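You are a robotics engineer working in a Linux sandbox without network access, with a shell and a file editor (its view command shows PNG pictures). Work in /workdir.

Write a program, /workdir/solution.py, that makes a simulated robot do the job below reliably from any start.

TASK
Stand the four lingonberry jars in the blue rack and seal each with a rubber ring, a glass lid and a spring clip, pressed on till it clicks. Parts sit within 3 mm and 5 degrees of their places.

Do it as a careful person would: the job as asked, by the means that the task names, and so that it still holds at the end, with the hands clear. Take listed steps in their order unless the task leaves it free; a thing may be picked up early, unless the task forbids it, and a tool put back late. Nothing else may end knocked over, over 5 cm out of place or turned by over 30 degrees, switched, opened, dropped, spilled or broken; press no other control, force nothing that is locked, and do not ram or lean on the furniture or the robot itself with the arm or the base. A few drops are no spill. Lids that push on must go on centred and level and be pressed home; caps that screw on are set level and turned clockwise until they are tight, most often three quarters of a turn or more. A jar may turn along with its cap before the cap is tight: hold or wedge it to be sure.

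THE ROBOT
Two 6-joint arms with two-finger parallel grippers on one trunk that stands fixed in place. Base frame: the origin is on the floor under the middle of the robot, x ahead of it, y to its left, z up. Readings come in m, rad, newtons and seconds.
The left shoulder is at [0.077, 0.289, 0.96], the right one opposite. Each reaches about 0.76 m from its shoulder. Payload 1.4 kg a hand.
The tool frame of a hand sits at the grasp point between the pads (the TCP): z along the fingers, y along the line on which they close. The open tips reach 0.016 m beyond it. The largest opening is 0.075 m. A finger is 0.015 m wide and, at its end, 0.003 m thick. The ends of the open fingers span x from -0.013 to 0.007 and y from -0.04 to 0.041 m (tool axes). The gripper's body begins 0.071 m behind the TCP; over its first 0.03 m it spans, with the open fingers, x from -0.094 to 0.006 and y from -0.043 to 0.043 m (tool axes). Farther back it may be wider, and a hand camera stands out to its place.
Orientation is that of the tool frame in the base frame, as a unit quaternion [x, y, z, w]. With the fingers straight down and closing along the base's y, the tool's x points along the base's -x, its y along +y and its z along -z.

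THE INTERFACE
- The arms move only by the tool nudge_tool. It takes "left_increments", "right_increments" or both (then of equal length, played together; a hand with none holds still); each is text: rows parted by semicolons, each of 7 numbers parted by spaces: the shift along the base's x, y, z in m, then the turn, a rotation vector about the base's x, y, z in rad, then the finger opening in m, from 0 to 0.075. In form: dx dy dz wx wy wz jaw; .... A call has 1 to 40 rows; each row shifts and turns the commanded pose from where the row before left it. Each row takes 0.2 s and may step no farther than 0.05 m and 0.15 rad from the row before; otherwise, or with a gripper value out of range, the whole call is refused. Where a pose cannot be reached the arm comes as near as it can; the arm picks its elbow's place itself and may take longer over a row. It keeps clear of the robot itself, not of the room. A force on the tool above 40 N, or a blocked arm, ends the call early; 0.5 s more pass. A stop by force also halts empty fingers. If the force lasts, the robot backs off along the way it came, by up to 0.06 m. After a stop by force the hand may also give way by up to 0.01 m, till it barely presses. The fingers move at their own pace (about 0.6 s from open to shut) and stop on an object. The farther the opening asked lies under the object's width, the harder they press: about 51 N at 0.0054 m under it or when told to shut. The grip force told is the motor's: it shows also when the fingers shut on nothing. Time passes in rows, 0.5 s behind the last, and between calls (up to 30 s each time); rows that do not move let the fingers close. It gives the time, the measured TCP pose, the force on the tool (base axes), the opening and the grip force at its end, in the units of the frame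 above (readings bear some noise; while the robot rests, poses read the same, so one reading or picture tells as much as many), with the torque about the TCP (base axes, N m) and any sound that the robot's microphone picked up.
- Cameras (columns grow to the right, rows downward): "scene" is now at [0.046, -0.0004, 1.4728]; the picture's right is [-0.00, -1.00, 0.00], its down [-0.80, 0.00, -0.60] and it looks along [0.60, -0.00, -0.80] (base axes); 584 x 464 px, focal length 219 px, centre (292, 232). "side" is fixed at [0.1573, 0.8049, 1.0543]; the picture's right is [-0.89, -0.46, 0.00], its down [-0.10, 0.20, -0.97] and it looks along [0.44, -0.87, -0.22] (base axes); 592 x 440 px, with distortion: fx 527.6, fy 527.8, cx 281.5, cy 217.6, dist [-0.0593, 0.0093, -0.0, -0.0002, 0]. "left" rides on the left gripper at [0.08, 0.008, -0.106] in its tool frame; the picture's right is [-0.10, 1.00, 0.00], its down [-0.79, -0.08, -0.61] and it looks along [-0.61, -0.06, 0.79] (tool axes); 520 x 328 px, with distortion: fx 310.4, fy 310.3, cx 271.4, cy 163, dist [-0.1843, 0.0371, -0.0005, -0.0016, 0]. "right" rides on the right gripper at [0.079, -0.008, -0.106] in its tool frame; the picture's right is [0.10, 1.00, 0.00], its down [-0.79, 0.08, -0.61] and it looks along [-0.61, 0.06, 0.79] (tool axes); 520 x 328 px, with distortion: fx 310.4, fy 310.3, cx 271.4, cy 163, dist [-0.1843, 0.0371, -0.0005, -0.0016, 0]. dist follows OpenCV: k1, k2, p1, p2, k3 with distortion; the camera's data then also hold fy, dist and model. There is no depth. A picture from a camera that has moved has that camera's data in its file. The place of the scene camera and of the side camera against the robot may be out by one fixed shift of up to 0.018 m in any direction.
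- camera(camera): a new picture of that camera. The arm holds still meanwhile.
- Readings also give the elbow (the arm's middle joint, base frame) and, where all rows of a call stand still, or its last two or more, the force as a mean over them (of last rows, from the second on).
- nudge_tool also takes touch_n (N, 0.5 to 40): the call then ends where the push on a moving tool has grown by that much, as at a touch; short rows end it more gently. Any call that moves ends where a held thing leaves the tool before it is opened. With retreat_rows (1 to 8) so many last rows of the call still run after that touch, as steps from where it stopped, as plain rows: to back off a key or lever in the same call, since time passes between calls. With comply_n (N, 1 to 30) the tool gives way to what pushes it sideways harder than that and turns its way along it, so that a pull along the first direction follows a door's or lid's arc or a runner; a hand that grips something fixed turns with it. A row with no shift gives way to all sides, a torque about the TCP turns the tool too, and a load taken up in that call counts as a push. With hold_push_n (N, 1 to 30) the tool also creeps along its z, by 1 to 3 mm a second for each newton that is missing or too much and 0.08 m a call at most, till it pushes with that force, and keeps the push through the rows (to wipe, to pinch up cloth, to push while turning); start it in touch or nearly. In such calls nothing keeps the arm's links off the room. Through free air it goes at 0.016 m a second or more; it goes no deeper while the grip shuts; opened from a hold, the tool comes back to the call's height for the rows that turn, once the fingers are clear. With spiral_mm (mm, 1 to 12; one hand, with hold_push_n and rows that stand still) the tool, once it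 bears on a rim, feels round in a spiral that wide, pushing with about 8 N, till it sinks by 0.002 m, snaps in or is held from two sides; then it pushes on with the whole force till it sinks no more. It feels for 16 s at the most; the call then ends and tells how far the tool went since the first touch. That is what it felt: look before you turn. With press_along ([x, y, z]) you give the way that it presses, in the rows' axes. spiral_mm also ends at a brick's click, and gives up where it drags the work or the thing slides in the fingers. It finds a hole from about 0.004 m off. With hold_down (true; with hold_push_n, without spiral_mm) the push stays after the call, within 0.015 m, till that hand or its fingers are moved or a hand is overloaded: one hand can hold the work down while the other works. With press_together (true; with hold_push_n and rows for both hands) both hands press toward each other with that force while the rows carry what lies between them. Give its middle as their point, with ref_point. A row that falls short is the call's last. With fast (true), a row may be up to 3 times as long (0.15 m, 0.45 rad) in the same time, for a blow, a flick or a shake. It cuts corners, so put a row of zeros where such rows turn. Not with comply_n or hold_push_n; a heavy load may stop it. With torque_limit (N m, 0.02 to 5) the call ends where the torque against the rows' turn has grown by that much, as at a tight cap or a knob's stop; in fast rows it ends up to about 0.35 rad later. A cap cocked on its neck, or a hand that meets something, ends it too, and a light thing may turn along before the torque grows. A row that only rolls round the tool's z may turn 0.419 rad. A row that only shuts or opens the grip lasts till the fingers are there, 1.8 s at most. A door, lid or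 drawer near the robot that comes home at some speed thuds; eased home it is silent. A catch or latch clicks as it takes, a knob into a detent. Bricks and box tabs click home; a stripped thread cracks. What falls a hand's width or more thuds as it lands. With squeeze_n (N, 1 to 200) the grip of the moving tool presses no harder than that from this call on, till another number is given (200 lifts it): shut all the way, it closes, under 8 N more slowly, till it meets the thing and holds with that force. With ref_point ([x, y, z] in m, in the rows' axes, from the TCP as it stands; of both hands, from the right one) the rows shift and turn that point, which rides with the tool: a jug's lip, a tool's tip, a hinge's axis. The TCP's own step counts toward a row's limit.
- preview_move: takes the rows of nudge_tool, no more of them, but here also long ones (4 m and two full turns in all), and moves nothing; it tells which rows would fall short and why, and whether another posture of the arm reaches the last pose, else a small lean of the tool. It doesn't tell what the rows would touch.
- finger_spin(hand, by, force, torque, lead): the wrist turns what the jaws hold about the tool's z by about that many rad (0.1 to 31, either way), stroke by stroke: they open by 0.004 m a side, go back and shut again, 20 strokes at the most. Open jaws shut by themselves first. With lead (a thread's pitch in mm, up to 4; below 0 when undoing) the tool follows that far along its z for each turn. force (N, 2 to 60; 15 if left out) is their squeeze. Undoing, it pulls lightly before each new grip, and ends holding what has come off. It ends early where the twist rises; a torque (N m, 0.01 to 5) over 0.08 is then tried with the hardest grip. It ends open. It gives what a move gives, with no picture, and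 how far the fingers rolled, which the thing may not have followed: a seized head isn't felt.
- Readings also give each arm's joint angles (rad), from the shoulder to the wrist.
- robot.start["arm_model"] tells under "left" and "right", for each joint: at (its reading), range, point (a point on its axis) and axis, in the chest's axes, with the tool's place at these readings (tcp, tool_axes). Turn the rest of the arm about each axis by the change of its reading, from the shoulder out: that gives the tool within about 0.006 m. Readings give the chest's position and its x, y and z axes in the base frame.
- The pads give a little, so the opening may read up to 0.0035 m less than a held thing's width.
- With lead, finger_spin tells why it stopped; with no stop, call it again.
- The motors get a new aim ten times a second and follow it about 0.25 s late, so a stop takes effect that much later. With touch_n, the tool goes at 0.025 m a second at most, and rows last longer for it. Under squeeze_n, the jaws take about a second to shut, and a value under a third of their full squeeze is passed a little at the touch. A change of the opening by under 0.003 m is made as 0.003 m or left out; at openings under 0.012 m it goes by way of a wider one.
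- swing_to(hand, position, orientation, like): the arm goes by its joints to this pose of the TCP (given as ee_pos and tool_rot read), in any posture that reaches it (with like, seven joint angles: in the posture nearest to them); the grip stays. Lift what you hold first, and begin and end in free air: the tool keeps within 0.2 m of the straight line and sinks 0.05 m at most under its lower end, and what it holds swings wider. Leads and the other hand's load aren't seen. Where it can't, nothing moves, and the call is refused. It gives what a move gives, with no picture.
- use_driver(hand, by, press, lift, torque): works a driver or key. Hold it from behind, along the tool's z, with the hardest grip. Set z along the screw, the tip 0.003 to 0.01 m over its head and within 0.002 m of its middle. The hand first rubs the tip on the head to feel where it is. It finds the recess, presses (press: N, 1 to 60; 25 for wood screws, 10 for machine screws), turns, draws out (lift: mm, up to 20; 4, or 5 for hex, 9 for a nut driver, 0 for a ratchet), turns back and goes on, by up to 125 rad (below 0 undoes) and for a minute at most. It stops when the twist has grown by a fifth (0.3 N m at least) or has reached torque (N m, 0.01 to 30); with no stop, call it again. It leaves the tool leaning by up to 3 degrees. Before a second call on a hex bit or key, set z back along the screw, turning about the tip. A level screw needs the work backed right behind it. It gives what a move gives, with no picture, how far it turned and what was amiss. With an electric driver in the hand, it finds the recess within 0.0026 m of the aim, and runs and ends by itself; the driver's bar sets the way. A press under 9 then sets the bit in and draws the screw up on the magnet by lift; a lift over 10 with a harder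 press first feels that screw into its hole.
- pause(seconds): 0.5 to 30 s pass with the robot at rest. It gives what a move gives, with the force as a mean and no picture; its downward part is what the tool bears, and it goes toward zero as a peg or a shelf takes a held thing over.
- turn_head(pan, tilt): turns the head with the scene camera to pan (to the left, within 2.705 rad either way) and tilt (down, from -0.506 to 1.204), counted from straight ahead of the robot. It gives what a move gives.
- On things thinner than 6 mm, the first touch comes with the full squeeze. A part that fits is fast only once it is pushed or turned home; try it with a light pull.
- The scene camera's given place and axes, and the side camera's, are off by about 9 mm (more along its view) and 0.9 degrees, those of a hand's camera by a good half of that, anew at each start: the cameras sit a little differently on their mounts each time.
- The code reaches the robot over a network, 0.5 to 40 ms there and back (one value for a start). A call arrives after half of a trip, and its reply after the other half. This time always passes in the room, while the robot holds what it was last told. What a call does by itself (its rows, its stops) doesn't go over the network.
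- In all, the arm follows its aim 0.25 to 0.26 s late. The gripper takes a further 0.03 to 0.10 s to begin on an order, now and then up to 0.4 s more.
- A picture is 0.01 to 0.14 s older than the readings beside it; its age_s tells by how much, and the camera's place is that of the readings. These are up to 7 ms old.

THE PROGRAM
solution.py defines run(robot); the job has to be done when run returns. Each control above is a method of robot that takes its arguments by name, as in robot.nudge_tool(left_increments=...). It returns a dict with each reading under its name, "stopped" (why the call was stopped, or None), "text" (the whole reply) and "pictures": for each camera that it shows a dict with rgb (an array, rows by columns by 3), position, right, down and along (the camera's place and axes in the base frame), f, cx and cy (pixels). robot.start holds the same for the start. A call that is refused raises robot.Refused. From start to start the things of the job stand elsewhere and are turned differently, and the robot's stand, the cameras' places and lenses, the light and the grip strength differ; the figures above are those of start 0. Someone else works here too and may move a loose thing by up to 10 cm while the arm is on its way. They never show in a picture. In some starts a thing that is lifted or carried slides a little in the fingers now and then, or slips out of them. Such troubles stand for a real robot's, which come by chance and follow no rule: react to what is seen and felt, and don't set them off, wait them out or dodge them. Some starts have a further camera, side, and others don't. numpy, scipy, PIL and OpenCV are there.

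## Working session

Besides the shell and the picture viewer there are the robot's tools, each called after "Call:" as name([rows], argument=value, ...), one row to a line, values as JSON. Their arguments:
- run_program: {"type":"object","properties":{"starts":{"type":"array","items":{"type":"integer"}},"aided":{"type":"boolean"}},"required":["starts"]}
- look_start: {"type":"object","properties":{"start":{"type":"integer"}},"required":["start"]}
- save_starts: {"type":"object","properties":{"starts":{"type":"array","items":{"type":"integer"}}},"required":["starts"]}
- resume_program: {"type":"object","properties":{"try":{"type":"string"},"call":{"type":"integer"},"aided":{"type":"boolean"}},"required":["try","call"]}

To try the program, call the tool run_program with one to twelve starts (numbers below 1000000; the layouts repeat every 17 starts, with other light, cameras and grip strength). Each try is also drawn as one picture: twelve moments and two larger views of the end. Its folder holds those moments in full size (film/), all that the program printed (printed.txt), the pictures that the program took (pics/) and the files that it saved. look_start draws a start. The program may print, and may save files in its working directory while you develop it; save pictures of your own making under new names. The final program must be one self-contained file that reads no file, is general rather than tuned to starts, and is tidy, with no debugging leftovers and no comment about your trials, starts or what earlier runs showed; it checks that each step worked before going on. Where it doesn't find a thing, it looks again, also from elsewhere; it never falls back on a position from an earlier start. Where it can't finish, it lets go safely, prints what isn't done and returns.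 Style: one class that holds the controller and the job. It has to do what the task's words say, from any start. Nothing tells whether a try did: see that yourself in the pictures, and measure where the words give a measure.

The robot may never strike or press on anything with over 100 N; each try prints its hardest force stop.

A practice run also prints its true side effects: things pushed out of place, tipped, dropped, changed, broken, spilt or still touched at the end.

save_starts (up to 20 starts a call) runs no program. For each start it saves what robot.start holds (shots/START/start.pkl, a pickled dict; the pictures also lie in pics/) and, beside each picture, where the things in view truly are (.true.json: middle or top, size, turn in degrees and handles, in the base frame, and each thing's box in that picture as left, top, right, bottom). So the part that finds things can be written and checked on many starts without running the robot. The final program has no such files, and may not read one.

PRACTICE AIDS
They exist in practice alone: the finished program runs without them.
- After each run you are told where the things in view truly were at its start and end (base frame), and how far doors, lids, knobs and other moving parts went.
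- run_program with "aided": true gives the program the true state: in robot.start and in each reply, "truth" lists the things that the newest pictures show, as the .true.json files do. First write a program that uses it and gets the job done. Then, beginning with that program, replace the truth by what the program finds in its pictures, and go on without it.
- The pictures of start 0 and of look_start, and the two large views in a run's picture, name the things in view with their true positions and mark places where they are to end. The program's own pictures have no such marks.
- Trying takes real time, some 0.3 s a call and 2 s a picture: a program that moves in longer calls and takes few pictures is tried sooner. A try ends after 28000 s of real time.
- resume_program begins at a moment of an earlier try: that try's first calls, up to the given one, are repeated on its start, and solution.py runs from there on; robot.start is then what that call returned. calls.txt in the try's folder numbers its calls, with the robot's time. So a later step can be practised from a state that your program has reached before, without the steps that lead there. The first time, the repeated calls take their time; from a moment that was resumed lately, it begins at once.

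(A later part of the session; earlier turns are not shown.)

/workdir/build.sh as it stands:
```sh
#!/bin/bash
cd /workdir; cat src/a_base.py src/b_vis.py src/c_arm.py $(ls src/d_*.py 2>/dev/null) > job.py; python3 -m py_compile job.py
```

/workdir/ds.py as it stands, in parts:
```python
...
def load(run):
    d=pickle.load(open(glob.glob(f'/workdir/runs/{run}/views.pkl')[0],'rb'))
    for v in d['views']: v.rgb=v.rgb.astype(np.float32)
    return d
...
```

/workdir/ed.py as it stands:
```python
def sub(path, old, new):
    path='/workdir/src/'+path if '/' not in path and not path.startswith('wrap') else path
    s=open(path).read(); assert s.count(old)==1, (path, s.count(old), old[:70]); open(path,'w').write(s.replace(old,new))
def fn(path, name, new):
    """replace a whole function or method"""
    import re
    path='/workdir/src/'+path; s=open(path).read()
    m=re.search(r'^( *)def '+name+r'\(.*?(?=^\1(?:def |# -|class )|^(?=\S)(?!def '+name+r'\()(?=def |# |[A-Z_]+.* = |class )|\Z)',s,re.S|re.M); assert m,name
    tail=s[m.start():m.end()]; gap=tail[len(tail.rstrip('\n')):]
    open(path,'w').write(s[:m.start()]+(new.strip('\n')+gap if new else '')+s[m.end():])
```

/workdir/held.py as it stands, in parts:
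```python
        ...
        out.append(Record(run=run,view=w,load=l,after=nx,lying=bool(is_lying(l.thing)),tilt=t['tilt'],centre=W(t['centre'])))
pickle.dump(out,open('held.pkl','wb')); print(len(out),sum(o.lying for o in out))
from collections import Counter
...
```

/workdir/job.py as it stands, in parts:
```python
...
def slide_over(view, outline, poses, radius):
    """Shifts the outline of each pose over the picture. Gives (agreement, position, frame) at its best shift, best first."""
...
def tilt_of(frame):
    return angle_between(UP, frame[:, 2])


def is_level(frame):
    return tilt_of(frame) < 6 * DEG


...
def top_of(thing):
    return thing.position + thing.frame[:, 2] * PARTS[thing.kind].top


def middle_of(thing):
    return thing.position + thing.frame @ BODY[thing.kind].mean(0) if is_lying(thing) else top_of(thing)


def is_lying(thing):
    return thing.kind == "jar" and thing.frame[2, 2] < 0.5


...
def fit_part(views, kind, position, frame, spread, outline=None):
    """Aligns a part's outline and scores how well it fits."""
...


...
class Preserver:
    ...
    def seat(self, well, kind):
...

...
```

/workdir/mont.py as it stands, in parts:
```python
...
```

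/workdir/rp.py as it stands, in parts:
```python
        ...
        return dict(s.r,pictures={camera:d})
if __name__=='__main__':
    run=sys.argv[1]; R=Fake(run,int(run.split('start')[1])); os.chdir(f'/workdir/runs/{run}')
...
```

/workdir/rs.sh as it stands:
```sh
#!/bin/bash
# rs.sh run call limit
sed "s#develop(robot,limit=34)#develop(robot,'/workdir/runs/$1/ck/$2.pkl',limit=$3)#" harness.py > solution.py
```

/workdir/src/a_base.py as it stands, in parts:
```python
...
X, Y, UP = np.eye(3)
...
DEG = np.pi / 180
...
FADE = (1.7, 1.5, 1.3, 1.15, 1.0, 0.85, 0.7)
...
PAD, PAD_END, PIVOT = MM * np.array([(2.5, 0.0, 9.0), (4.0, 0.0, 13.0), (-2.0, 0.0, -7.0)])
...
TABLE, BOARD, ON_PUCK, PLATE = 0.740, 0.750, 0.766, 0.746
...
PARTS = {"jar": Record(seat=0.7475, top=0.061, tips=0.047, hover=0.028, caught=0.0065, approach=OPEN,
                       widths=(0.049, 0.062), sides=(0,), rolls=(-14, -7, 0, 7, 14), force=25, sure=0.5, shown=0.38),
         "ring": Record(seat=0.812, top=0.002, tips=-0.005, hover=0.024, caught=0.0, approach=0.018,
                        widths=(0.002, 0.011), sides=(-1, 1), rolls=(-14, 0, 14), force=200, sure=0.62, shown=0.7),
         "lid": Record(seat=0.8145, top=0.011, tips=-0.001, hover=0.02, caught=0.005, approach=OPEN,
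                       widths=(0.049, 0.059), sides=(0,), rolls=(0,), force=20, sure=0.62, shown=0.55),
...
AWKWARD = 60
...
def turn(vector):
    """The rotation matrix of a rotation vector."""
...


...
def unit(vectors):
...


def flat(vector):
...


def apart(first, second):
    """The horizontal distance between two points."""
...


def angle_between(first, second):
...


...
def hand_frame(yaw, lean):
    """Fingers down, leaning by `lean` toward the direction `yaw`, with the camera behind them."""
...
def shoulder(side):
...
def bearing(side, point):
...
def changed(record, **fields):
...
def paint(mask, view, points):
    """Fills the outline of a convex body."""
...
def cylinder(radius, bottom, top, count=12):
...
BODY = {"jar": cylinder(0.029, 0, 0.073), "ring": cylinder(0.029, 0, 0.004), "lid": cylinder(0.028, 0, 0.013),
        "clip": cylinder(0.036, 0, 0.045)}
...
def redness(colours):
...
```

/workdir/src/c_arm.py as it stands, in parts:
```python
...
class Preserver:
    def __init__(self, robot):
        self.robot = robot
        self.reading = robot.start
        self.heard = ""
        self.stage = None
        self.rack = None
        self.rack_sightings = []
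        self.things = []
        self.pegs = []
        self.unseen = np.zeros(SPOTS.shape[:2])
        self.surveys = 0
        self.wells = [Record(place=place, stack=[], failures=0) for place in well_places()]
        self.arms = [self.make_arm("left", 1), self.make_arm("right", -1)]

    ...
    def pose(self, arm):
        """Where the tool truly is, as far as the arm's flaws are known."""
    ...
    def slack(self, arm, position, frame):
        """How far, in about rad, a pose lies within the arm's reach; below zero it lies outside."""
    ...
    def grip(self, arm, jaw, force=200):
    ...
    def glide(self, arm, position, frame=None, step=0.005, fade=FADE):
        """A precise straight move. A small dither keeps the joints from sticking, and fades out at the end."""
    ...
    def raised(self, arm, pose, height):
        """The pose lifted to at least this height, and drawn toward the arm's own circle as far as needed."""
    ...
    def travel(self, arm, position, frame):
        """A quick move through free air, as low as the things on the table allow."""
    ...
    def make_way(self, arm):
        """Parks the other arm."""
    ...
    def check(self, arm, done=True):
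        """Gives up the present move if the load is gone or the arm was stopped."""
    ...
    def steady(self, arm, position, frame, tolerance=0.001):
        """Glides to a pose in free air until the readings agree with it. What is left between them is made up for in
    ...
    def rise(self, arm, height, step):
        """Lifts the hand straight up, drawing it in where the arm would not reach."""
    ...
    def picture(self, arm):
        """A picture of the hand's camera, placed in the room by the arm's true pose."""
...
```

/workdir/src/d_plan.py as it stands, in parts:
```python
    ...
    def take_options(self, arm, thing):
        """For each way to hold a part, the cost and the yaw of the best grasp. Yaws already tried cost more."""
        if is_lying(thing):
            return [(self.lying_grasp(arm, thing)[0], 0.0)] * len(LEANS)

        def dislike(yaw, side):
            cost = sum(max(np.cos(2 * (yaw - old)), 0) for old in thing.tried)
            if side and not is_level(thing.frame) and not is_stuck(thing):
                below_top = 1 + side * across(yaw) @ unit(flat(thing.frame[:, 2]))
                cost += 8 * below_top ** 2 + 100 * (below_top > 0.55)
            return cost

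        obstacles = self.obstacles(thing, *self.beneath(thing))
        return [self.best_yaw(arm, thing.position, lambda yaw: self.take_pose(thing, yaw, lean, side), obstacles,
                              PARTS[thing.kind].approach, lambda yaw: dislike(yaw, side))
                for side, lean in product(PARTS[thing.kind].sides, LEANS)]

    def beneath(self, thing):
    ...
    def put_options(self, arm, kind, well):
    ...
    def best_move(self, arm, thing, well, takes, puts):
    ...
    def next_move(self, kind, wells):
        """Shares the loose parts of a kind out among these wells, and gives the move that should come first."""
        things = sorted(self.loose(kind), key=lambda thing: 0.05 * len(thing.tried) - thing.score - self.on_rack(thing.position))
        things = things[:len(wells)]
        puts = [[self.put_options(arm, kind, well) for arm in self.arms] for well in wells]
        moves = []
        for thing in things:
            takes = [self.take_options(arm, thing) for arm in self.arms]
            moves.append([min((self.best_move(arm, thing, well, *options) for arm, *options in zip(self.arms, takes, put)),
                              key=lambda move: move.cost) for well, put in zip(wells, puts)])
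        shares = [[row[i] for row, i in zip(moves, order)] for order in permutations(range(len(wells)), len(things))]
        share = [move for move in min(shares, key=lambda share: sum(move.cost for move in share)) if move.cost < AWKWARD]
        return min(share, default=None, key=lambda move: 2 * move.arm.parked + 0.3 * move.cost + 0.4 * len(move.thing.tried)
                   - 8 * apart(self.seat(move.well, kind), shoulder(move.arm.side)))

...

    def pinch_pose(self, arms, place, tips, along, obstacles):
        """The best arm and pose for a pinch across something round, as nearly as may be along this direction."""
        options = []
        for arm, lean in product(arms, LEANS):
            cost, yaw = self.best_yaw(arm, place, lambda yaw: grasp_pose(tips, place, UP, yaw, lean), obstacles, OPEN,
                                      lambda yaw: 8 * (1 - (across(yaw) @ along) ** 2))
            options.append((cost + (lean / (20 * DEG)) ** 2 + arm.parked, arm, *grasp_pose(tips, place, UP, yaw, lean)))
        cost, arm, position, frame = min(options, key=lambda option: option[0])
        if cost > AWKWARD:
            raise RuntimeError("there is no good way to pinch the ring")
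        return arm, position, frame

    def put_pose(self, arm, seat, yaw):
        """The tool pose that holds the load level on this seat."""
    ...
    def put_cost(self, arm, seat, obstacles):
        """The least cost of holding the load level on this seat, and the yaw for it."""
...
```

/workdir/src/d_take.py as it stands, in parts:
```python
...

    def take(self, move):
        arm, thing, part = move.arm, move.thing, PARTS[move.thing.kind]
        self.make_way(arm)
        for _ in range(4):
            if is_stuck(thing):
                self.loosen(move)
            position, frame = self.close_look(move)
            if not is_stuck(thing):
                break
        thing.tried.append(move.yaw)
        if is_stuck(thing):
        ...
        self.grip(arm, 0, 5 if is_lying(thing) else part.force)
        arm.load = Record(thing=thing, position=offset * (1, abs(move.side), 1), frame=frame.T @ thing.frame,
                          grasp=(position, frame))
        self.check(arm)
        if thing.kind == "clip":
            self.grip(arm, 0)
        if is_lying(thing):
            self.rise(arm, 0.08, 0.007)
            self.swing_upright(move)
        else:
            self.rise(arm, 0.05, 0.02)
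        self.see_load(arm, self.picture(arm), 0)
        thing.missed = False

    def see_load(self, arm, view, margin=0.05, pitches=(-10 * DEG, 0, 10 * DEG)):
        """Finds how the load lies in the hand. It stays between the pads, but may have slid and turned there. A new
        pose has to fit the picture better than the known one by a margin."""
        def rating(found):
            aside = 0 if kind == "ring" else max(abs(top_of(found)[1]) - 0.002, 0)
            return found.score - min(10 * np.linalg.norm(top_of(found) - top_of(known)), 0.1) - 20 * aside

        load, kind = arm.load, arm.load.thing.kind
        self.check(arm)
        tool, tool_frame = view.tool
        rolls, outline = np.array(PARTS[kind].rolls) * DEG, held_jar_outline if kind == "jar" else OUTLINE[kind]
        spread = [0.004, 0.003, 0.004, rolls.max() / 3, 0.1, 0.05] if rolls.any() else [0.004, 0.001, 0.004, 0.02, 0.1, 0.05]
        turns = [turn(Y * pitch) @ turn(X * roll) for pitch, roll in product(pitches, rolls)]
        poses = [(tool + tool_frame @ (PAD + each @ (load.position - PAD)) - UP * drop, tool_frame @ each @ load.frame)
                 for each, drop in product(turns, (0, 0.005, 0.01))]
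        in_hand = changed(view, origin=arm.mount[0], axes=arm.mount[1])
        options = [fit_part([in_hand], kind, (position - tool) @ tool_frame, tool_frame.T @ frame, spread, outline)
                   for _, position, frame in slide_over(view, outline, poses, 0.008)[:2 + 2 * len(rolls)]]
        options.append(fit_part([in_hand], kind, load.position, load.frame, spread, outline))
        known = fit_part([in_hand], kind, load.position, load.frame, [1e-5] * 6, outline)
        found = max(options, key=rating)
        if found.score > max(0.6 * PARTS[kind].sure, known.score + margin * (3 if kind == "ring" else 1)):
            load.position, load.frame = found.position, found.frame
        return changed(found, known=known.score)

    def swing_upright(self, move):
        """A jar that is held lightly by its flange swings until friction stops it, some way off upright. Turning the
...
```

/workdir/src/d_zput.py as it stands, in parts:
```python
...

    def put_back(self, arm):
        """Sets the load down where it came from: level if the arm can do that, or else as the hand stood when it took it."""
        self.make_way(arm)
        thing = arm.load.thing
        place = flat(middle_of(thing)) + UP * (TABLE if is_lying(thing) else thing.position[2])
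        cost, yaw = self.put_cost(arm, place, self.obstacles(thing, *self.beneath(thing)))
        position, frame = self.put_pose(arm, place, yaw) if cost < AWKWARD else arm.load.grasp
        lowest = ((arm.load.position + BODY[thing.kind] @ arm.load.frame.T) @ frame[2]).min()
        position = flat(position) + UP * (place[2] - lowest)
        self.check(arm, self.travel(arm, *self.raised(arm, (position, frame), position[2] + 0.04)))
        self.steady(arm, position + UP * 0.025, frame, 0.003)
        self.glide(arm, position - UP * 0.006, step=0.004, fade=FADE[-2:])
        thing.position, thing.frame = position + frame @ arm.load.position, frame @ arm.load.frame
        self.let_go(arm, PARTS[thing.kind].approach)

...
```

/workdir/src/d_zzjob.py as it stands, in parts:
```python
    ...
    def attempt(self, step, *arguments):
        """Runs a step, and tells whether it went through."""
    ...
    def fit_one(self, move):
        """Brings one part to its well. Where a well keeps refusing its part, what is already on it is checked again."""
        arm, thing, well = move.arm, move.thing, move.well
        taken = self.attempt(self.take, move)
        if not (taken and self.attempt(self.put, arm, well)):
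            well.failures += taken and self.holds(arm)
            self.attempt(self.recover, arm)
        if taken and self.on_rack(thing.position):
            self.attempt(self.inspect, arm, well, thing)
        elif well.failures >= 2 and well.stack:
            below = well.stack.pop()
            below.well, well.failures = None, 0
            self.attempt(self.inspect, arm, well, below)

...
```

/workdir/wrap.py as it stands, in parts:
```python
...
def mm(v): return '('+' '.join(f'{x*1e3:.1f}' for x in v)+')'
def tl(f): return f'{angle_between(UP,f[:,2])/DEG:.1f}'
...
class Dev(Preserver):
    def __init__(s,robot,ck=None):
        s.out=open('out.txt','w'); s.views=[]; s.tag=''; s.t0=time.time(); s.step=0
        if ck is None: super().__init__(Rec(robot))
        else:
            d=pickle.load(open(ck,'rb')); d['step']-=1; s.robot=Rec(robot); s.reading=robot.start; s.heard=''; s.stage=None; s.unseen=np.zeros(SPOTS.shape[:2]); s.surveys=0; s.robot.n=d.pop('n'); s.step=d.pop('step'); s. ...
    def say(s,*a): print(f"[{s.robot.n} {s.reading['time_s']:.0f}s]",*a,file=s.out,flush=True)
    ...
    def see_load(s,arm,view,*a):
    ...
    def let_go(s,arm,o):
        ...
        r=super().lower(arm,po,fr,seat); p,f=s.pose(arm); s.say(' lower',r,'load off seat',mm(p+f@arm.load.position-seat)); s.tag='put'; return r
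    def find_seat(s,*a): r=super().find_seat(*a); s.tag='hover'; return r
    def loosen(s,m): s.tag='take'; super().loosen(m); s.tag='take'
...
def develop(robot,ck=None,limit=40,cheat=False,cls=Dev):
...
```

```bash
cd /workdir && cat > t64.py <<'E'
from ds import *
from multiprocessing import Pool
D=[o for o in pickle.load(open('held.pkl','rb')) if o.lying]
def spill(view,position,frame):
    """share of red just beyond the fruit's outline at the neck end, and red inside"""
    m=np.zeros(view.hidden.shape,np.uint8)
    paint(m,view,position+np.vstack([cylinder(*FRUIT,24),cylinder(*HEAP,24)])@frame.T)
    band=(cv2.dilate(m,np.ones((31,31)))>0)&(cv2.dilate(m,np.ones((7,7)))==0)&(view.hidden==0)
    ins=(cv2.erode(m,np.ones((5,5)))>0)&(view.hidden==0)
    red=redness(view.rgb)
    return np.mean(red[band]>0.6),np.mean(red[ins]>0.45)
def search(o):
    v=o.view; v.rgb=v.rgb.astype(np.float32); h=changed(v,origin=v.mount[0],axes=v.mount[1]); tool,tf=v.tool
    poses=[]
    for pitch,roll,z in product(np.arange(-112,113,7)*DEG,np.array([-14,-7,0,7,14])*DEG,(-.008,0,.008,.016)):
        f=turn(Y*pitch)@turn(X*roll)@FINGERS_DOWN
        poses.append((tool+tf@(np.array([0.002,0,z])-f[:,2]*.061),tf@f))
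    R=slide_over(v,held_jar_outline,poses,0.008)
    opts=[fit_part([h],'jar',(p-tool)@tf,tf.T@f,[.004,.003,.004,.08,.1,.05],held_jar_outline) for _,p,f in R[:24]]
    res=[]
    for f in opts:
        res.append(dict(score=f.score,pitch=np.arctan2(-f.frame[0,2],-f.frame[2,2])/DEG,roll=f.frame[1,2]/DEG,top=top_of(f),tilt=tilt_of(tf@f.frame)/DEG,position=f.position,frame=f.frame,spill=spill(h,f.position,f.frame)))
    return res
if __name__=='__main__':
    t=time.time()
    with Pool(2) as p: R=p.map(search,D)
    pickle.dump(R,open('t64.pkl','wb')); print(time.time()-t)
    for o,r in zip(D,R):
        k=lambda c:c['score']-20*max(abs(c['top'][1])-.002,0)
        b=max(r,key=k); s=[c for c in r if abs(c['pitch']-b['pitch'])>12]; s=max(s,key=k) if s else None
        a=o.after; ap=a and np.arctan2(-a.frame[0,2],-a.frame[2,2])/DEG
        print(o.run,o.view.call,f"true {o.tilt} est {b['tilt']:.0f} pitch {b['pitch']:.0f} (was {ap if ap is None else round(ap)}) roll {b['roll']:.0f} top {mm(b['top'])} sc {b['score']:.2f} spill {b['spill'][0]:.2f} {b['spill'][1]:.2f}",s and f"| {s['pitch']:.0f} {k(s):.2f} {s['spill'][0]:.2f}",'<<<<' if abs(b['tilt']-o.tilt)>6 else '')
E
python3 t64.py
```

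```text
109.14569425582886
043_start2 81 true 10 est 8 pitch 8 (was 88) roll -1 top (7.7 -0.0 11.1) sc 0.78 spill 0.00 0.83 | -6 0.56 0.00 
043_start2 84 true 6 est 5 pitch 7 (was 88) roll -0 top (7.0 -0.0 14.0) sc 0.79 spill 0.00 0.65 | -7 0.57 0.00 
043_start2 85 true 6 est 5 pitch 7 (was None) roll -0 top (7.1 -0.0 13.9) sc 0.78 spill 0.00 0.64 | 21 0.55 0.00 
043_start2 100 true 19 est 29 pitch -30 (was -87) roll 1 top (0.7 -0.3 7.7) sc 0.78 spill 0.00 0.84 | -15 0.65 0.00 <<<<
043_start2 103 true 25 est 9 pitch 70 (was -87) roll 7 top (594.5 -55.8 -1530.4) sc 0.00 spill nan nan | 84 -1.16 nan <<<<
043_start2 104 true 25 est 11 pitch 84 (was None) roll 7 top (607.8 -60.2 -1546.8) sc 0.00 spill nan nan | 63 -1.21 nan <<<<
043_start7 113 true 12 est 13 pitch 37 (was 132) roll -1 top (0.3 -0.1 9.7) sc 0.63 spill 0.00 0.91 | 23 0.52 0.00 
043_start7 116 true 30 est 30 pitch 30 (was 132) roll -0 top (-2.1 -0.1 10.3) sc 0.73 spill 0.00 0.75 | 15 0.55 0.00 
043_start7 117 true 30 est 30 pitch 31 (was None) roll -0 top (-2.1 -0.1 10.3) sc 0.73 spill 0.00 0.75 | 15 0.54 0.00 
044_start3 83 true 8 est 8 pitch -0 (was -12) roll 8 top (3.3 -0.1 8.8) sc 0.81 spill 0.00 0.74 | -14 0.59 0.00 
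044_start3 85 true 22 est 22 pitch -0 (was -12) roll 8 top (3.2 -0.1 8.9) sc 0.67 spill 0.00 0.58 | -14 0.58 0.00 
044_start3 87 true 14 est 13 pitch 30 (was 34) roll 9 top (1.3 -0.4 11.6) sc 0.58 spill 0.00 0.67 | 16 0.52 0.00 
044_start3 89 true 14 est 14 pitch 28 (was 31) roll 9 top (2.9 -0.3 10.5) sc 0.64 spill 0.00 0.67 | 8 0.49 0.00 
044_start3 90 true 14 est 14 pitch 28 (was 31) roll 9 top (2.9 -0.3 10.5) sc 0.64 spill 0.00 0.67 | 15 0.50 0.00 
044_start3 93 true 20 est 21 pitch 28 (was 31) roll 8 top (2.8 -0.5 9.4) sc 0.57 spill 0.01 0.51 | 8 0.50 0.00 
044_start3 97 true 4 est 3 pitch 28 (was 31) roll 9 top (3.0 -0.2 9.2) sc 0.57 spill 0.01 0.68 | 15 0.51 0.02 
044_start3 104 true 3 est 3 pitch 28 (was None) roll 9 top (3.3 -0.2 9.1) sc 0.61 spill 0.01 0.68 | 8 0.53 0.00 
044_start6 57 true 17 est 16 pitch 15 (was 14) roll 0 top (2.0 0.1 9.3) sc 0.79 spill 0.00 0.82 | 3 0.59 0.00 
044_start6 59 true 17 est 15 pitch 15 (was 14) roll 0 top (2.0 0.1 9.3) sc 0.79 spill 0.00 0.83 | 1 0.63 0.00 
044_start6 60 true 17 est 15 pitch 15 (was 14) roll 0 top (2.0 0.1 9.3) sc 0.78 spill 0.00 0.83 | 0 0.60 0.00 
044_start6 63 true 7 est 6 pitch 15 (was 14) roll 0 top (2.3 -0.0 8.9) sc 0.60 spill 0.02 0.60 | 2 0.47 0.01 
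044_start6 68 true 1 est 1 pitch 16 (was None) roll -0 top (2.0 -0.1 9.4) sc 0.55 spill 0.00 0.62 | 0 0.46 0.00 
046_start10 59 true 26 est 22 pitch 21 (was 24) roll -1 top (5.6 -0.3 1.3) sc 0.75 spill 0.00 0.86 | 35 0.61 0.00 
046_start10 61 true 26 est 21 pitch 21 (was 24) roll -1 top (5.5 -0.4 1.4) sc 0.74 spill 0.00 0.87 | 33 0.67 0.00 
046_start10 62 true 26 est 21 pitch 21 (was 24) roll -1 top (5.6 -0.4 1.4) sc 0.73 spill 0.00 0.87 | 33 0.67 0.00 
046_start10 65 true 16 est 15 pitch 24 (was 24) roll -0 top (3.4 -0.1 2.0) sc 0.65 spill 0.00 0.51 | 8 0.52 0.00 
046_start10 69 true 2 est 1 pitch 25 (was None) roll -0 top (3.3 -0.0 2.6) sc 0.62 spill 0.00 0.56 | 42 0.47 0.01 
047_start17 153 true 10 est 10 pitch 50 (was 38) roll 7 top (3.6 -1.9 7.1) sc 0.65 spill 0.02 0.95 | 63 0.54 0.02 
047_start17 155 true 27 est 29 pitch 37 (was 35) roll 8 top (4.1 0.1 -4.9) sc 0.63 spill 0.00 0.72 | 22 0.55 0.00 
047_start17 157 true 36 est 38 pitch 37 (was 44) roll 8 top (4.2 -0.5 -4.0) sc 0.63 spill 0.00 0.78 | 23 0.50 0.07 
047_start17 160 true 39 est 42 pitch 38 (was 44) roll 8 top (3.5 -0.4 -3.8) sc 0.62 spill 0.00 0.79 | 23 0.50 0.07 
047_start17 161 true 39 est 42 pitch 38 (was 44) roll 8 top (3.6 -0.3 -3.9) sc 0.63 spill 0.00 0.79 | 23 0.50 0.07 
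047_start17 164 true 27 est 28 pitch 37 (was 44) roll 8 top (4.5 0.3 -6.3) sc 0.53 spill 0.02 0.78 | 21 0.49 0.01 
047_start17 168 true 9 est 21 pitch 22 (was None) roll 8 top (13.5 0.1 -9.5) sc 0.48 spill 0.08 0.80 | 35 0.44 0.05 <<<<
047_start21 118 true 14 est 16 pitch 37 (was 35) roll -1 top (4.1 -0.5 3.3) sc 0.67 spill 0.00 0.85 | 17 0.57 0.02 
047_start21 120 true 39 est 41 pitch 37 (was 39) roll -1 top (4.5 -0.4 2.6) sc 0.67 spill 0.00 0.86 | 23 0.61 0.01 
047_start21 122 true 39 est 42 pitch 37 (was 39) roll -1 top (4.1 -0.5 3.1) sc 0.67 spill 0.00 0.86 | 23 0.59 0.02 
047_start21 125 true 39 est 42 pitch 37 (was 40) roll -1 top (4.2 -0.5 2.9) sc 0.66 spill 0.00 0.86 | 23 0.61 0.02 
047_start21 126 true 39 est 42 pitch 37 (was 40) roll -1 top (4.2 -0.5 3.0) sc 0.68 spill 0.00 0.86 | 23 0.62 0.01 
047_start21 129 true 25 est 27 pitch 37 (was 37) roll 0 top (4.5 0.3 2.3) sc 0.51 spill 0.03 0.81 | 23 0.50 0.02 
047_start21 134 true 3 est 3 pitch 35 (was None) roll -1 top (5.3 -0.2 3.7) sc 0.61 spill 0.00 0.87 | 20 0.47 0.00 
047_start35 108 true 12 est 9 pitch 9 (was 10) roll -0 top (4.3 0.1 10.1) sc 0.71 spill 0.00 0.98 | -4 0.61 0.00 
047_start35 110 true 12 est 9 pitch 9 (was 10) roll -0 top (4.2 0.1 10.1) sc 0.71 spill 0.00 0.98 | -5 0.62 0.01 
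047_start35 111 true 12 est 9 pitch 9 (was 10) roll -0 top (4.2 0.1 10.1) sc 0.71 spill 0.00 0.98 | -4 0.60 0.00 
047_start35 114 true 1 est 0 pitch 9 (was 10) roll -0 top (4.2 0.2 10.1) sc 0.65 spill 0.01 0.88 | -6 0.53 0.03 
047_start35 118 true 1 est 1 pitch 9 (was None) roll -0 top (4.3 0.1 10.0) sc 0.67 spill 0.00 0.81 | 22 0.55 0.00 
048_start11 143 true 16 est 17 pitch 11 (was 13) roll -7 top (9.5 -0.2 6.9) sc 0.81 spill 0.00 0.56 | -21 0.56 0.09 
048_start11 145 true 16 est 17 pitch 11 (was 13) roll -7 top (9.5 -0.2 6.7) sc 0.80 spill 0.00 0.57 | -22 0.56 0.10 
048_start11 146 true 16 est 17 pitch 11 (was 13) roll -7 top (9.5 -0.2 6.8) sc 0.82 spill 0.00 0.57 | -22 0.57 0.09 
048_start11 149 true 7 est 8 pitch 11 (was 13) roll -7 top (8.8 -0.6 7.7) sc 0.66 spill 0.00 0.47 | -22 0.49 0.00 
048_start11 152 true 2 est 3 pitch 10 (was None) roll -7 top (10.4 -0.1 5.9) sc 0.63 spill 0.00 0.59 | 29 0.50 0.00 
048_start22 73 true 18 est 18 pitch 39 (was 38) roll -0 top (2.0 -0.2 2.8) sc 0.72 spill 0.00 0.59 | 23 0.54 0.00 
048_start22 75 true 42 est 44 pitch 40 (was 38) roll -0 top (1.2 -0.1 4.3) sc 0.59 spill 0.00 0.70 | 23 0.52 0.01 
048_start22 77 true 42 est 46 pitch 42 (was 38) roll -0 top (0.4 -0.2 3.4) sc 0.63 spill 0.00 0.70 | 22 0.54 0.01 
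048_start22 80 true 43 est 40 pitch 35 (was 38) roll 0 top (0.0 -0.2 -2.5) sc 0.61 spill 0.00 0.66 | 22 0.52 0.01 
048_start22 81 true 43 est 40 pitch 35 (was 38) roll 0 top (0.0 -0.2 -2.5) sc 0.61 spill 0.00 0.65 | 23 0.53 0.01 
048_start22 84 true 29 est 13 pitch 22 (was 38) roll 0 top (6.3 -0.8 1.7) sc 0.53 spill 0.00 0.61 | 35 0.51 0.06 <<<<
048_start22 88 true 1 est 0 pitch 38 (was None) roll -0 top (2.7 -0.3 1.0) sc 0.64 spill 0.01 0.64 | 23 0.51 0.01 
051_start33 112 true 9 est 8 pitch 8 (was 8) roll -1 top (3.1 0.0 6.0) sc 0.81 spill 0.00 0.72 | -6 0.59 0.00 
051_start33 114 true 9 est 8 pitch 8 (was 8) roll -1 top (3.2 0.1 5.8) sc 0.79 spill 0.00 0.72 | -7 0.62 0.00 
051_start33 115 true 9 est 8 pitch 8 (was 8) roll -1 top (3.2 0.1 5.8) sc 0.81 spill 0.00 0.72 | -7 0.60 0.00 
051_start33 118 true 2 est 2 pitch 8 (was 8) roll -1 top (3.0 0.0 6.2) sc 0.60 spill 0.00 0.58 | -6 0.51 0.00 
051_start33 122 true 1 est 0 pitch 8 (was None) roll -1 top (3.4 -0.0 5.5) sc 0.67 spill 0.00 0.61 | -7 0.52 0.00 
051_start39 58 true 26 est 27 pitch 49 (was 48) roll 0 top (3.9 0.1 4.0) sc 0.74 spill 0.00 0.50 | 29 0.50 0.00 
051_start39 60 true 52 est 53 pitch 48 (was 48) roll -0 top (4.1 -0.1 3.5) sc 0.68 spill 0.00 0.78 | 35 0.52 0.05 
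051_start39 62 true 47 est 46 pitch 44 (was 46) roll -0 top (4.5 -0.3 2.0) sc 0.73 spill 0.00 0.76 | 29 0.57 0.02 
051_start39 65 true 46 est 45 pitch 43 (was 46) roll -0 top (4.7 -0.4 1.4) sc 0.74 spill 0.00 0.75 | 28 0.56 0.01 
051_start39 66 true 46 est 45 pitch 42 (was 44) roll -0 top (4.7 -0.4 1.3) sc 0.74 spill 0.00 0.75 | 29 0.57 0.01 
051_start39 69 true 34 est 32 pitch 42 (was 44) roll -0 top (4.7 -0.5 1.0) sc 0.58 spill 0.00 0.62 | 29 0.50 0.00 
051_start39 74 true 1 est 10 pitch 34 (was None) roll 0 top (7.2 -0.4 1.5) sc 0.57 spill 0.01 0.71 | 51 0.46 0.01 <<<<
053_start34 93 true 25 est 21 pitch 63 (was 64) roll -1 top (4.6 0.3 -7.7) sc 0.80 spill 0.00 0.90 | 89 0.54 0.00 
053_start34 95 true 26 est 27 pitch 23 (was 24) roll -4 top (4.3 -0.1 -5.6) sc 0.80 spill 0.00 0.81 | 7 0.51 0.02 
053_start34 97 true 26 est 27 pitch 22 (was 23) roll -4 top (4.1 -0.0 -5.1) sc 0.80 spill 0.00 0.79 | 34 0.55 0.01 
053_start34 98 true 26 est 27 pitch 22 (was 22) roll -4 top (4.2 -0.0 -5.4) sc 0.81 spill 0.00 0.80 | 7 0.50 0.16 
053_start34 101 true 12 est 18 pitch 27 (was 20) roll -6 top (-0.8 -0.8 -1.1) sc 0.60 spill 0.00 0.81 | -0 0.47 0.00 <<<<
053_start34 106 true 0 est 0 pitch 20 (was None) roll -5 top (4.3 -0.4 -5.2) sc 0.72 spill 0.00 0.82 | 7 0.54 0.00 
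053_start38 113 true 51 est 51 pitch 72 (was 72) roll 0 top (4.4 0.0 7.7) sc 0.77 spill 0.00 0.73 | 86 0.63 0.00 
053_start38 115 true 61 est 62 pitch 54 (was 38) roll 0 top (1.3 0.0 4.7) sc 0.67 spill 0.00 0.85 | 70 0.53 0.00 
053_start38 117 true 56 est 54 pitch 47 (was 38) roll 0 top (5.6 0.1 5.3) sc 0.64 spill 0.00 0.86 | 69 0.55 0.00 
053_start38 120 true 54 est 52 pitch 45 (was 45) roll 0 top (5.7 0.1 5.1) sc 0.63 spill 0.00 0.85 | 67 0.59 0.00 
053_start38 121 true 54 est 52 pitch 45 (was 45) roll 0 top (5.8 0.1 5.0) sc 0.63 spill 0.00 0.85 | 67 0.60 0.00 
053_start38 124 true 38 est 27 pitch 36 (was 36) roll 1 top (6.3 0.3 8.5) sc 0.59 spill 0.03 0.74 | 48 0.48 0.04 <<<<
053_start38 129 true 12 est 9 pitch 45 (was None) roll 0 top (4.7 -0.3 6.7) sc 0.50 spill 0.00 0.84 | 30 0.43 0.00 
053_start41 137 true 16 est 14 pitch 9 (was 10) roll 2 top (8.9 0.2 4.3) sc 0.58 spill 0.00 0.61 | -7 0.55 0.00 
053_start41 139 true 15 est 18 pitch 14 (was 10) roll 1 top (3.3 -0.8 9.0) sc 0.62 spill 0.00 0.59 | -6 0.55 0.01 
053_start41 140 true 15 est 19 pitch 15 (was 10) roll 2 top (2.9 -0.6 9.5) sc 0.63 spill 0.00 0.59 | 1 0.56 0.00 
053_start41 143 true 4 est 5 pitch 14 (was 11) roll 2 top (3.7 -0.3 8.7) sc 0.63 spill 0.16 0.74 | -8 0.57 0.06 
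053_start41 146 true 0 est 3 pitch 14 (was None) roll 1 top (4.0 -0.6 8.4) sc 0.61 spill 0.02 0.71 | 1 0.56 0.03 
054_start34 189 true 87 est 84 pitch -83 (was -85) roll -15 top (-0.8 -1.2 3.5) sc 0.71 spill 0.00 0.60 | -63 0.47 0.05 
054_start34 191 true 86 est 83 pitch -82 (was -85) roll -15 top (-0.6 -1.1 3.1) sc 0.74 spill 0.00 0.61 | -69 0.48 0.08 
054_start34 193 true 72 est 48 pitch -39 (was -85) roll -10 top (-8.4 -2.9 8.5) sc 0.60 spill 0.07 0.79 | -57 0.54 0.03 <<<<
054_start34 195 true 56 est 59 pitch -47 (was -85) roll -1 top (-4.0 -1.2 1.0) sc 0.78 spill 0.01 0.86 | -35 0.64 0.01 
054_start34 197 true 43 est 51 pitch -36 (was -85) roll -0 top (-3.2 -1.0 6.8) sc 0.81 spill 0.01 0.85 | -23 0.68 0.03 <<<<
055_start19 86 true 87 est 84 pitch 84 (was 88) roll 1 top (-2.5 0.2 6.2) sc 0.77 spill 0.00 0.81 | 70 0.60 0.05 
055_start19 88 true 81 est 79 pitch 79 (was 88) roll -1 top (-0.4 0.0 4.4) sc 0.80 spill 0.00 0.81 | 66 0.66 0.02 
055_start19 90 true 70 est 64 pitch 64 (was 88) roll -3 top (1.0 -0.1 2.6) sc 0.83 spill 0.00 0.82 | 78 0.50 0.11 
055_start19 92 true 57 est 51 pitch 51 (was 88) roll -6 top (1.7 -0.9 7.1) sc 0.59 spill 0.03 0.86 | 38 0.51 0.04 <<<<
055_start19 94 true 37 est 36 pitch 36 (was 88) roll -7 top (0.9 -0.1 5.4) sc 0.77 spill 0.00 0.81 | 21 0.58 0.01 
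055_start19 96 true 12 est 12 pitch 6 (was 88) roll -11 top (0.9 -0.1 7.4) sc 0.83 spill 0.00 0.77 | -8 0.59 0.00 
055_start19 98 true 12 est 12 pitch 6 (was 88) roll -11 top (1.0 -0.1 7.2) sc 0.83 spill 0.00 0.75 | -8 0.60 0.00 
055_start19 100 true 12 est 12 pitch 6 (was 88) roll -11 top (1.1 -0.2 7.1) sc 0.83 spill 0.00 0.74 | -8 0.62 0.00 
055_start19 102 true 12 est 12 pitch 6 (was 88) roll -11 top (1.0 -0.3 7.3) sc 0.83 spill 0.00 0.72 | -8 0.60 0.00 
055_start19 104 true 12 est 12 pitch 6 (was None) roll -11 top (1.0 -0.2 7.3) sc 0.84 spill 0.00 0.70 | -7 0.60 0.00 
056_start19 88 true 12 est 12 pitch -2 (was 87) roll -12 top (-1.0 -0.2 14.3) sc 0.74 spill 0.00 0.76 | -26 0.63 0.03 
056_start19 89 true 12 est 12 pitch -2 (was None) roll -12 top (-0.9 -0.1 14.3) sc 0.71 spill 0.00 0.76 | -21 0.63 0.02 
060_start40 65 true 9 est 7 pitch 7 (was -2) roll -2 top (1.1 -0.0 -0.2) sc 0.82 spill 0.00 0.76 | -14 0.55 0.00 
060_start40 67 true 9 est 7 pitch 7 (was 7) roll -2 top (1.1 -0.1 -0.2) sc 0.80 spill 0.00 0.76 | -6 0.60 0.00 
060_start40 68 true 9 est 7 pitch 7 (was 7) roll -2 top (1.1 -0.1 -0.2) sc 0.81 spill 0.00 0.76 | -13 0.58 0.00 
060_start40 71 true 2 est 2 pitch 7 (was 7) roll -2 top (1.3 -0.2 -0.5) sc 0.68 spill 0.02 0.53 | -7 0.47 0.02 
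060_start40 74 true 1 est 0 pitch 7 (was None) roll -2 top (1.3 -0.2 -0.5) sc 0.67 spill 0.00 0.59 | 26 0.53 0.07 
060_start44 118 true 19 est 15 pitch 15 (was -10) roll -1 top (-4.0 1.4 -6.0) sc 0.62 spill 0.00 0.75 | 1 0.55 0.06 
060_start44 120 true 5 est 6 pitch 17 (was -2) roll -1 top (-5.4 1.0 -4.9) sc 0.63 spill 0.00 0.49 | -6 0.56 0.05 
060_start44 122 true 5 est 7 pitch 16 (was -2) roll -1 top (-5.1 1.0 -5.1) sc 0.59 spill 0.00 0.49 | -7 0.53 0.04 
060_start44 123 true 5 est 6 pitch 16 (was -2) roll -1 top (-5.2 1.0 -5.0) sc 0.60 spill 0.00 0.49 | -7 0.53 0.04 
060_start44 126 true 12 est 1 pitch 7 (was -2) roll 0 top (-2.8 1.3 -5.4) sc 0.59 spill 0.10 0.58 | 21 0.57 0.07 <<<<
060_start44 131 true 20 est 16 pitch 14 (was None) roll -1 top (-2.3 1.2 -8.0) sc 0.57 spill 0.00 0.51 | -0 0.50 0.14 
060_start54 95 true 8 est 7 pitch 7 (was -4) roll -2 top (3.6 0.1 -7.9) sc 0.81 spill 0.00 0.80 | -7 0.59 0.00 
060_start54 97 true 8 est 7 pitch 7 (was 11) roll -3 top (3.6 -0.0 -7.8) sc 0.80 spill 0.00 0.81 | -7 0.60 0.00 
060_start54 98 true 8 est 7 pitch 7 (was 11) roll -3 top (3.6 0.0 -7.8) sc 0.81 spill 0.00 0.80 | -7 0.61 0.00 
060_start54 101 true 4 est 4 pitch 7 (was 11) roll -3 top (3.6 -0.0 -7.7) sc 0.70 spill 0.00 0.74 | -29 0.54 0.10 
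060_start54 104 true 4 est 4 pitch 14 (was None) roll -2 top (2.0 -0.0 -7.6) sc 0.60 spill 0.00 0.73 | -13 0.59 0.00 
060_start58 177 true 34 est 36 pitch 71 (was 65) roll -1 top (-5.3 -0.1 12.3) sc 0.62 spill 0.00 0.87 | 87 0.57 0.00 
060_start58 179 true 26 est 16 pitch 14 (was 24) roll -1 top (-1.7 1.6 -0.3) sc 0.59 spill 0.00 0.60 | 1 0.53 0.00 <<<<
060_start58 181 true 26 est 17 pitch 15 (was 24) roll -1 top (1.2 2.0 4.0) sc 0.63 spill 0.00 0.62 | 1 0.52 0.00 <<<<
060_start58 182 true 26 est 23 pitch 21 (was 24) roll -1 top (-2.4 2.0 -0.9) sc 0.60 spill 0.00 0.57 | 0 0.54 0.00 
060_start58 185 true 15 est 7 pitch 7 (was 24) roll -6 top (5.7 -1.7 9.4) sc 0.51 spill 0.05 0.71 | 20 0.50 0.00 <<<<
060_start58 189 true 1 est 11 pitch 14 (was None) roll 0 top (-3.0 1.4 8.6) sc 0.54 spill 0.00 0.75 | 1 0.43 0.00 <<<<
numpy/_core/fromnumeric.py:3860: RuntimeWarning: Mean of empty slice.
  return _methods._mean(a, axis=axis, dtype=dtype,
numpy/_core/_methods.py:144: RuntimeWarning: invalid value encountered in scalar divide
  ret = ret.dtype.type(ret / rcount)
```

```bash
cd /workdir && cp -r src old/src_ctx9a && cat ed.py build.sh && python3 - <<'E'
from ed import *
sub('d_take.py','''        poses = [(tool + tool_frame @ (PAD + each @ (load.position - PAD)) - UP * drop, tool_frame @ each @ load.frame)
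''','''        pivot = top_of(changed(load, kind=kind)) if kind == "jar" else PAD
        poses = [(tool + tool_frame @ (pivot + each @ (load.position - pivot)) - UP * drop, tool_frame @ each @ load.frame)
''')
fn('d_take.py','swing_upright','''    def stand_up(self, move):
        """A jar that is held lightly by its flange swings until friction stops it, some way off upright. Turning the
        hand on beyond that sets how it hangs in the hand; then a firm grip keeps it so. It is stood on the table, which
        forgives more tilt than a well does, to be taken from there like the others."""
        arm = move.arm
        for turns in range(4):
            self.see_load(arm, self.picture(arm), 0, np.arange(-112, 113, 7) * DEG)
            held_at = np.arctan2(-arm.load.frame[0, 2], -arm.load.frame[2, 2])
            if turns == 3 or (-15 * DEG < held_at < 40 * DEG and self.free_place(move)[0] < 6):
                break
            position, frame = self.pose(arm)
            lag = abs(np.arcsin(frame @ arm.load.frame[:, 2] @ unit(np.cross(frame[:, 1], UP))))
            wound = np.clip(20 * DEG - lag * np.sign(held_at - 20 * DEG), -35 * DEG, 50 * DEG)
            position = flat(shoulder(arm.side)) + 0.4 * unit(flat(position - shoulder(arm.side))) + UP * 0.91
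            poses = [(position, hand_frame(bearing(arm.side, position), lean)) for lean in np.linspace(wound, 15 * DEG, 10)]
            self.check(arm, self.travel(arm, *max(poses, key=lambda pose: min(self.slack(arm, *pose), 0))))
        self.grip(arm, 0, PARTS["jar"].force)
        self.see_load(arm, self.picture(arm), 0, np.arange(-42, 43, 7) * DEG)
        cost, place, yaw = self.free_place(move)
        if cost > AWKWARD:
            raise RuntimeError("there is no place to stand the jar on")
        self.set_down(arm, *self.put_pose(arm, place, yaw))
        move.thing.tried = []
''')
sub('d_take.py','''        if is_lying(thing):
            self.rise(arm, 0.08, 0.007)
            self.swing_upright(move)
        else:
            self.rise(arm, 0.05, 0.02)
        self.see_load(arm, self.picture(arm), 0)
        thing.missed = False
''','''        if is_lying(thing):
            self.rise(arm, 0.08, 0.007)
            return self.stand_up(move)
        self.rise(arm, 0.05, 0.02)
        self.see_load(arm, self.picture(arm), 0)
        thing.missed = False
        if thing.kind == "jar" and is_level(thing.frame):
            self.vacated.append(thing.position)
''')
sub('d_take.py','''    def take(self, move):
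''','''    def take(self, move):
        """Picks a part up. A jar that lies on its side is only stood up."""
''')
sub('c_arm.py','''        self.pegs = []
''','''        self.pegs = []
        self.vacated = []
''')
sub('d_plan.py','''    def pinch_pose(self''','''    def free_place(self, move):
        """The cost, place and yaw for standing the held jar on the table, handy for its well. The table is known to be
        even where a jar has been; other places on the way from there to the rack cost more."""
        arm, obstacles, puts = move.arm, self.obstacles(), self.put_options(move.arm, "jar", move.well)
        options = [(np.inf, None, 0.0)]
        for start, share in product([middle_of(move.thing)] + self.vacated, (0, 0.15, 0.3, 0.45)):
            place = flat(start + share * (self.rack.position - start)) + UP * BOARD
            cost, yaw = self.put_cost(arm, place, obstacles)
            if cost < AWKWARD and np.all(np.linalg.norm(obstacles[:, :2] - place[:2], axis=1) - obstacles[:, 2] > 0.045):
                jar = changed(move.thing, position=place, frame=np.eye(3), tried=[])
                onward = self.best_move(arm, jar, move.well, self.take_options(arm, jar), puts).cost
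                options.append((cost + min(0.5 * onward, 20) + 3 * (share > 0) + 3 * share, place, yaw))
        return min(options, key=lambda option: option[0])

    def pinch_pose(self''')
sub('d_plan.py','''                   - 8 * apart(self.seat(move.well, kind), shoulder(move.arm.side)))''','''                   + 5 * is_lying(move.thing) - 8 * apart(self.seat(move.well, kind), shoulder(move.arm.side)))''')
fn('d_zput.py','put_back','''    def set_down(self, arm, position, frame):
        """Lowers the hand from over this pose, step by step, till the table bears the load, and lets go."""
        thing = arm.load.thing
        self.check(arm, self.travel(arm, *self.raised(arm, (position, frame), position[2] + 0.04)))
        self.steady(arm, position + UP * 0.02, frame, 0.002)
        for height in np.arange(0.008, -0.025, -0.005):
            done = self.glide(arm, position + UP * height, fade=FADE[-2:])
            if not done or self.pose(arm)[0][2] > position[2] + height + 0.004:
                break
        position, frame = self.pose(arm)
        thing.position, thing.frame = position + frame @ arm.load.position, frame @ arm.load.frame
        self.let_go(arm, PARTS[thing.kind].approach)

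    def put_back(self, arm):
        """Sets the load down where it came from: level if the arm can do that, or else as the hand stood when it took it."""
        self.make_way(arm)
        thing = arm.load.thing
        place = flat(middle_of(thing)) + UP * (BOARD if is_lying(thing) else thing.position[2])
        cost, yaw = self.put_cost(arm, place, self.obstacles(thing, *self.beneath(thing)))
        position, frame = self.put_pose(arm, place, yaw) if cost < AWKWARD else arm.load.grasp
        lowest = ((arm.load.position + BODY[thing.kind] @ arm.load.frame.T) @ frame[2]).min()
        self.set_down(arm, flat(position) + UP * (place[2] - lowest), frame)
''')
sub('d_zzjob.py','''        taken = self.attempt(self.take, move)
        if not''','''        taken = self.attempt(self.take, move)
        if taken and not arm.load:
            return
        if not''')
E
sed -i "s/s.stage=None; s.unseen/s.stage=None; s.vacated=[]; s.unseen/" wrap.py
python3 - <<'E'
s=open('/workdir/wrap.py').read()
s=s.replace("    def find_seat(s","""    def set_down(s,arm,po,fr):
        t=arm.load.thing; n=s.robot.n; super().set_down(arm,po,fr); s.say(' SET DOWN',t.kind,t.position.round(3),'tilt',tl(t.frame),'lean',f'{angle_between(-UP,fr[:,2])/DEG:.0f}','calls',s.robot.n-n)
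    def free_place(s,m):
        t=time.process_time(); r=super().free_place(m); s.say(' free place',r,len(s.vacated),f'{time.process_time()-t:.1f}s'); return r
    def find_seat(s""")
open('/workdir/wrap.py','w').write(s)
E
./build.sh; ./rs.sh 060_start44 103 4; cat solution.py
```

```text
def sub(path, old, new):
    path='/workdir/src/'+path if '/' not in path and not path.startswith('wrap') else path
    s=open(path).read(); assert s.count(old)==1, (path, s.count(old), old[:70]); open(path,'w').write(s.replace(old,new))
def fn(path, name, new):
    """replace a whole function or method"""
    import re
    path='/workdir/src/'+path; s=open(path).read()
    m=re.search(r'^( *)def '+name+r'\(.*?(?=^\1(?:def |# -|class )|^(?=\S)(?!def '+name+r'\()(?=def |# |[A-Z_]+.* = |class )|\Z)',s,re.S|re.M); assert m,name
    tail=s[m.start():m.end()]; gap=tail[len(tail.rstrip('\n')):]
    open(path,'w').write(s[:m.start()]+(new.strip('\n')+gap if new else '')+s[m.end():])
#!/bin/bash
cd /workdir; cat src/a_base.py src/b_vis.py src/c_arm.py $(ls src/d_*.py 2>/dev/null) > job.py; python3 -m py_compile job.py
import os; os.environ['OMP_NUM_THREADS']=os.environ['OPENBLAS_NUM_THREADS']='1'
import sys; sys.path.insert(0,'/workdir')
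from wrap import *
def run(robot): develop(robot,'/workdir/runs/060_start44/ck/103.pkl',limit=4)
```

```bash
cd /workdir && cat > rs.sh <<'E'
#!/bin/bash
# rs.sh run call limit [run call limit ...] : resume harness, checkpoint chosen by the start number
D="{"; while [ $# -gt 0 ]; do D="$D'${1##*start}':('/workdir/runs/$1/ck/$2.pkl',$3),"; shift 3; done; D="$D}"
sed "s#develop(robot,limit=34)#develop(robot,*$D[os.getcwd().split('start')[-1]])#" harness.py > solution.py
E
./rs.sh 060_start44 103 4 060_start51 81 5; cat solution.py
```

```text
import os; os.environ['OMP_NUM_THREADS']=os.environ['OPENBLAS_NUM_THREADS']='1'
import sys; sys.path.insert(0,'/workdir')
from wrap import *
def run(robot): develop(robot,*{'44':('/workdir/runs/060_start44/ck/103.pkl',4),'51':('/workdir/runs/060_start51/ck/81.pkl',5),}[os.getcwd().split('start')[-1]])
```

Call:
resume_program(try="060_start44", call=103, aided=true)

```text
start 44: the program ran to its end; ended at 279 s after 50 calls; force stops 0; side effects: none; picture: runs/061_start44/film.png
truly, at the start (base frame, m): preserving rack middle [0.501, -0.092, 0.759], turned -90.0 degrees; lingonberry jar middle [0.6, 0.308, 0.786], turned 125.0 degrees; rubber ring middle [0.561, 0.094, 0.767], turned -92.0 degrees; glass lid middle [0.583, 0.22, 0.756], turned -175.0 degrees; lingonberry jar middle [0.632, -0.501, 0.776], turned 30.0 degrees; rubber ring middle [0.56, -0.3, 0.767], turned -90.0 degrees; glass lid middle [0.525, -0.515, 0.756], turned -146.0 degrees; lingonberry jar middle [0.392, 0.331, 0.786], turned -118.0 degrees; rubber ring middle [0.391, 0.099, 0.767], turned -92.0 degrees; glass lid middle [0.484, 0.31, 0.756], turned 165.0 degrees; lingonberry jar middle [0.391, -0.613, 0.768], turned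 9.0 degrees; rubber ring middle [0.39, -0.3, 0.767], turned -90.0 degrees; glass lid middle [0.667, -0.332, 0.746], turned -102.0 degrees; spring clip middle [0.483, 0.096, 0.772], turned -92.0 degrees; spring clip middle [0.541, -0.395, 0.772], turned 105.0 degrees; spring clip middle [0.462, 0.203, 0.772], turned -26.0 degrees
truly, at the end (base frame, m): preserving rack middle [0.501, -0.092, 0.759], turned -90.0 degrees; lingonberry jar middle [0.451, -0.142, 0.784], turned 75.0 degrees; rubber ring middle [0.561, 0.094, 0.767], turned -92.0 degrees; glass lid middle [0.583, 0.22, 0.756], turned -175.0 degrees; lingonberry jar middle [0.552, -0.041, 0.784], turned 76.0 degrees; rubber ring middle [0.56, -0.3, 0.767], turned -90.0 degrees; glass lid middle [0.524, -0.515, 0.756], turned -146.0 degrees; lingonberry jar middle [0.452, -0.041, 0.784], turned -165.0 degrees; rubber ring middle [0.391, 0.099, 0.767], turned -92.0 degrees; glass lid middle [0.484, 0.31, 0.756], turned 165.0 degrees; lingonberry jar middle [0.394, -0.605, 0.776], turned 111.0 degrees; rubber ring middle [0.39, -0.3, 0.767], turned -90.0 degrees; glass lid middle [0.667, -0.332, 0.746], turned -102.0 degrees; spring clip middle [0.483, 0.096, 0.772], turned -92.0 degrees; spring clip middle [0.541, -0.395, 0.772], turned 105.0 degrees; spring clip middle [0.462, 0.203, 0.772], turned -26.0 degrees
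```

Call:
resume_program(try="060_start51", call=81, aided=true)

```text
start 51: the program ran to its end; ended at 379 s after 124 calls; force stops 0; side effects: none; picture: runs/062_start51/film.png
truly, at the start (base frame, m): preserving rack middle [0.513, -0.068, 0.759], turned -87.0 degrees; lingonberry jar middle [0.678, 0.33, 0.768], turned 80.0 degrees; rubber ring middle [0.56, 0.13, 0.767], turned -90.0 degrees; glass lid middle [0.64, 0.208, 0.746], turned -118.0 degrees; lingonberry jar middle [0.636, -0.449, 0.776], turned 135.0 degrees; rubber ring middle [0.551, -0.249, 0.767], turned -87.0 degrees; glass lid middle [0.578, -0.322, 0.756], turned 74.0 degrees; lingonberry jar middle [0.392, 0.347, 0.786], turned -90.0 degrees; rubber ring middle [0.39, 0.13, 0.767], turned -90.0 degrees; glass lid middle [0.475, 0.33, 0.756], turned -90.0 degrees; lingonberry jar middle [0.393, -0.459, 0.786], turned -87.0 degrees; rubber ring middle [0.381, -0.259, 0.767], turned -87.0 degrees; glass lid middle [0.478, -0.454, 0.756], turned -87.0 degrees; spring clip middle [0.468, 0.217, 0.772], turned 122.0 degrees; spring clip middle [0.472, -0.251, 0.772], turned -62.0 degrees; spring clip middle [0.359, 0.205, 0.77], turned -115.0 degrees
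truly, at the end (base frame, m): preserving rack middle [0.513, -0.068, 0.759], turned -87.0 degrees; lingonberry jar middle [0.461, -0.021, 0.784], turned -14.0 degrees; rubber ring middle [0.56, 0.13, 0.767], turned -90.0 degrees; glass lid middle [0.64, 0.208, 0.746], turned -118.0 degrees; lingonberry jar middle [0.561, -0.016, 0.784], turned -179.0 degrees; rubber ring middle [0.551, -0.249, 0.767], turned -87.0 degrees; glass lid middle [0.578, -0.322, 0.756], turned 74.0 degrees; lingonberry jar middle [0.466, -0.121, 0.784], turned -144.0 degrees; rubber ring middle [0.39, 0.13, 0.767], turned -90.0 degrees; glass lid middle [0.475, 0.33, 0.756], turned -90.0 degrees; lingonberry jar middle [0.566, -0.115, 0.784], turned -40.0 degrees; rubber ring middle [0.381, -0.259, 0.767], turned -87.0 degrees; glass lid middle [0.478, -0.454, 0.756], turned -87.0 degrees; spring clip middle [0.468, 0.217, 0.772], turned 122.0 degrees; spring clip middle [0.472, -0.251, 0.772], turned -62.0 degrees; spring clip middle [0.359, 0.205, 0.77], turned -115.0 degrees
```

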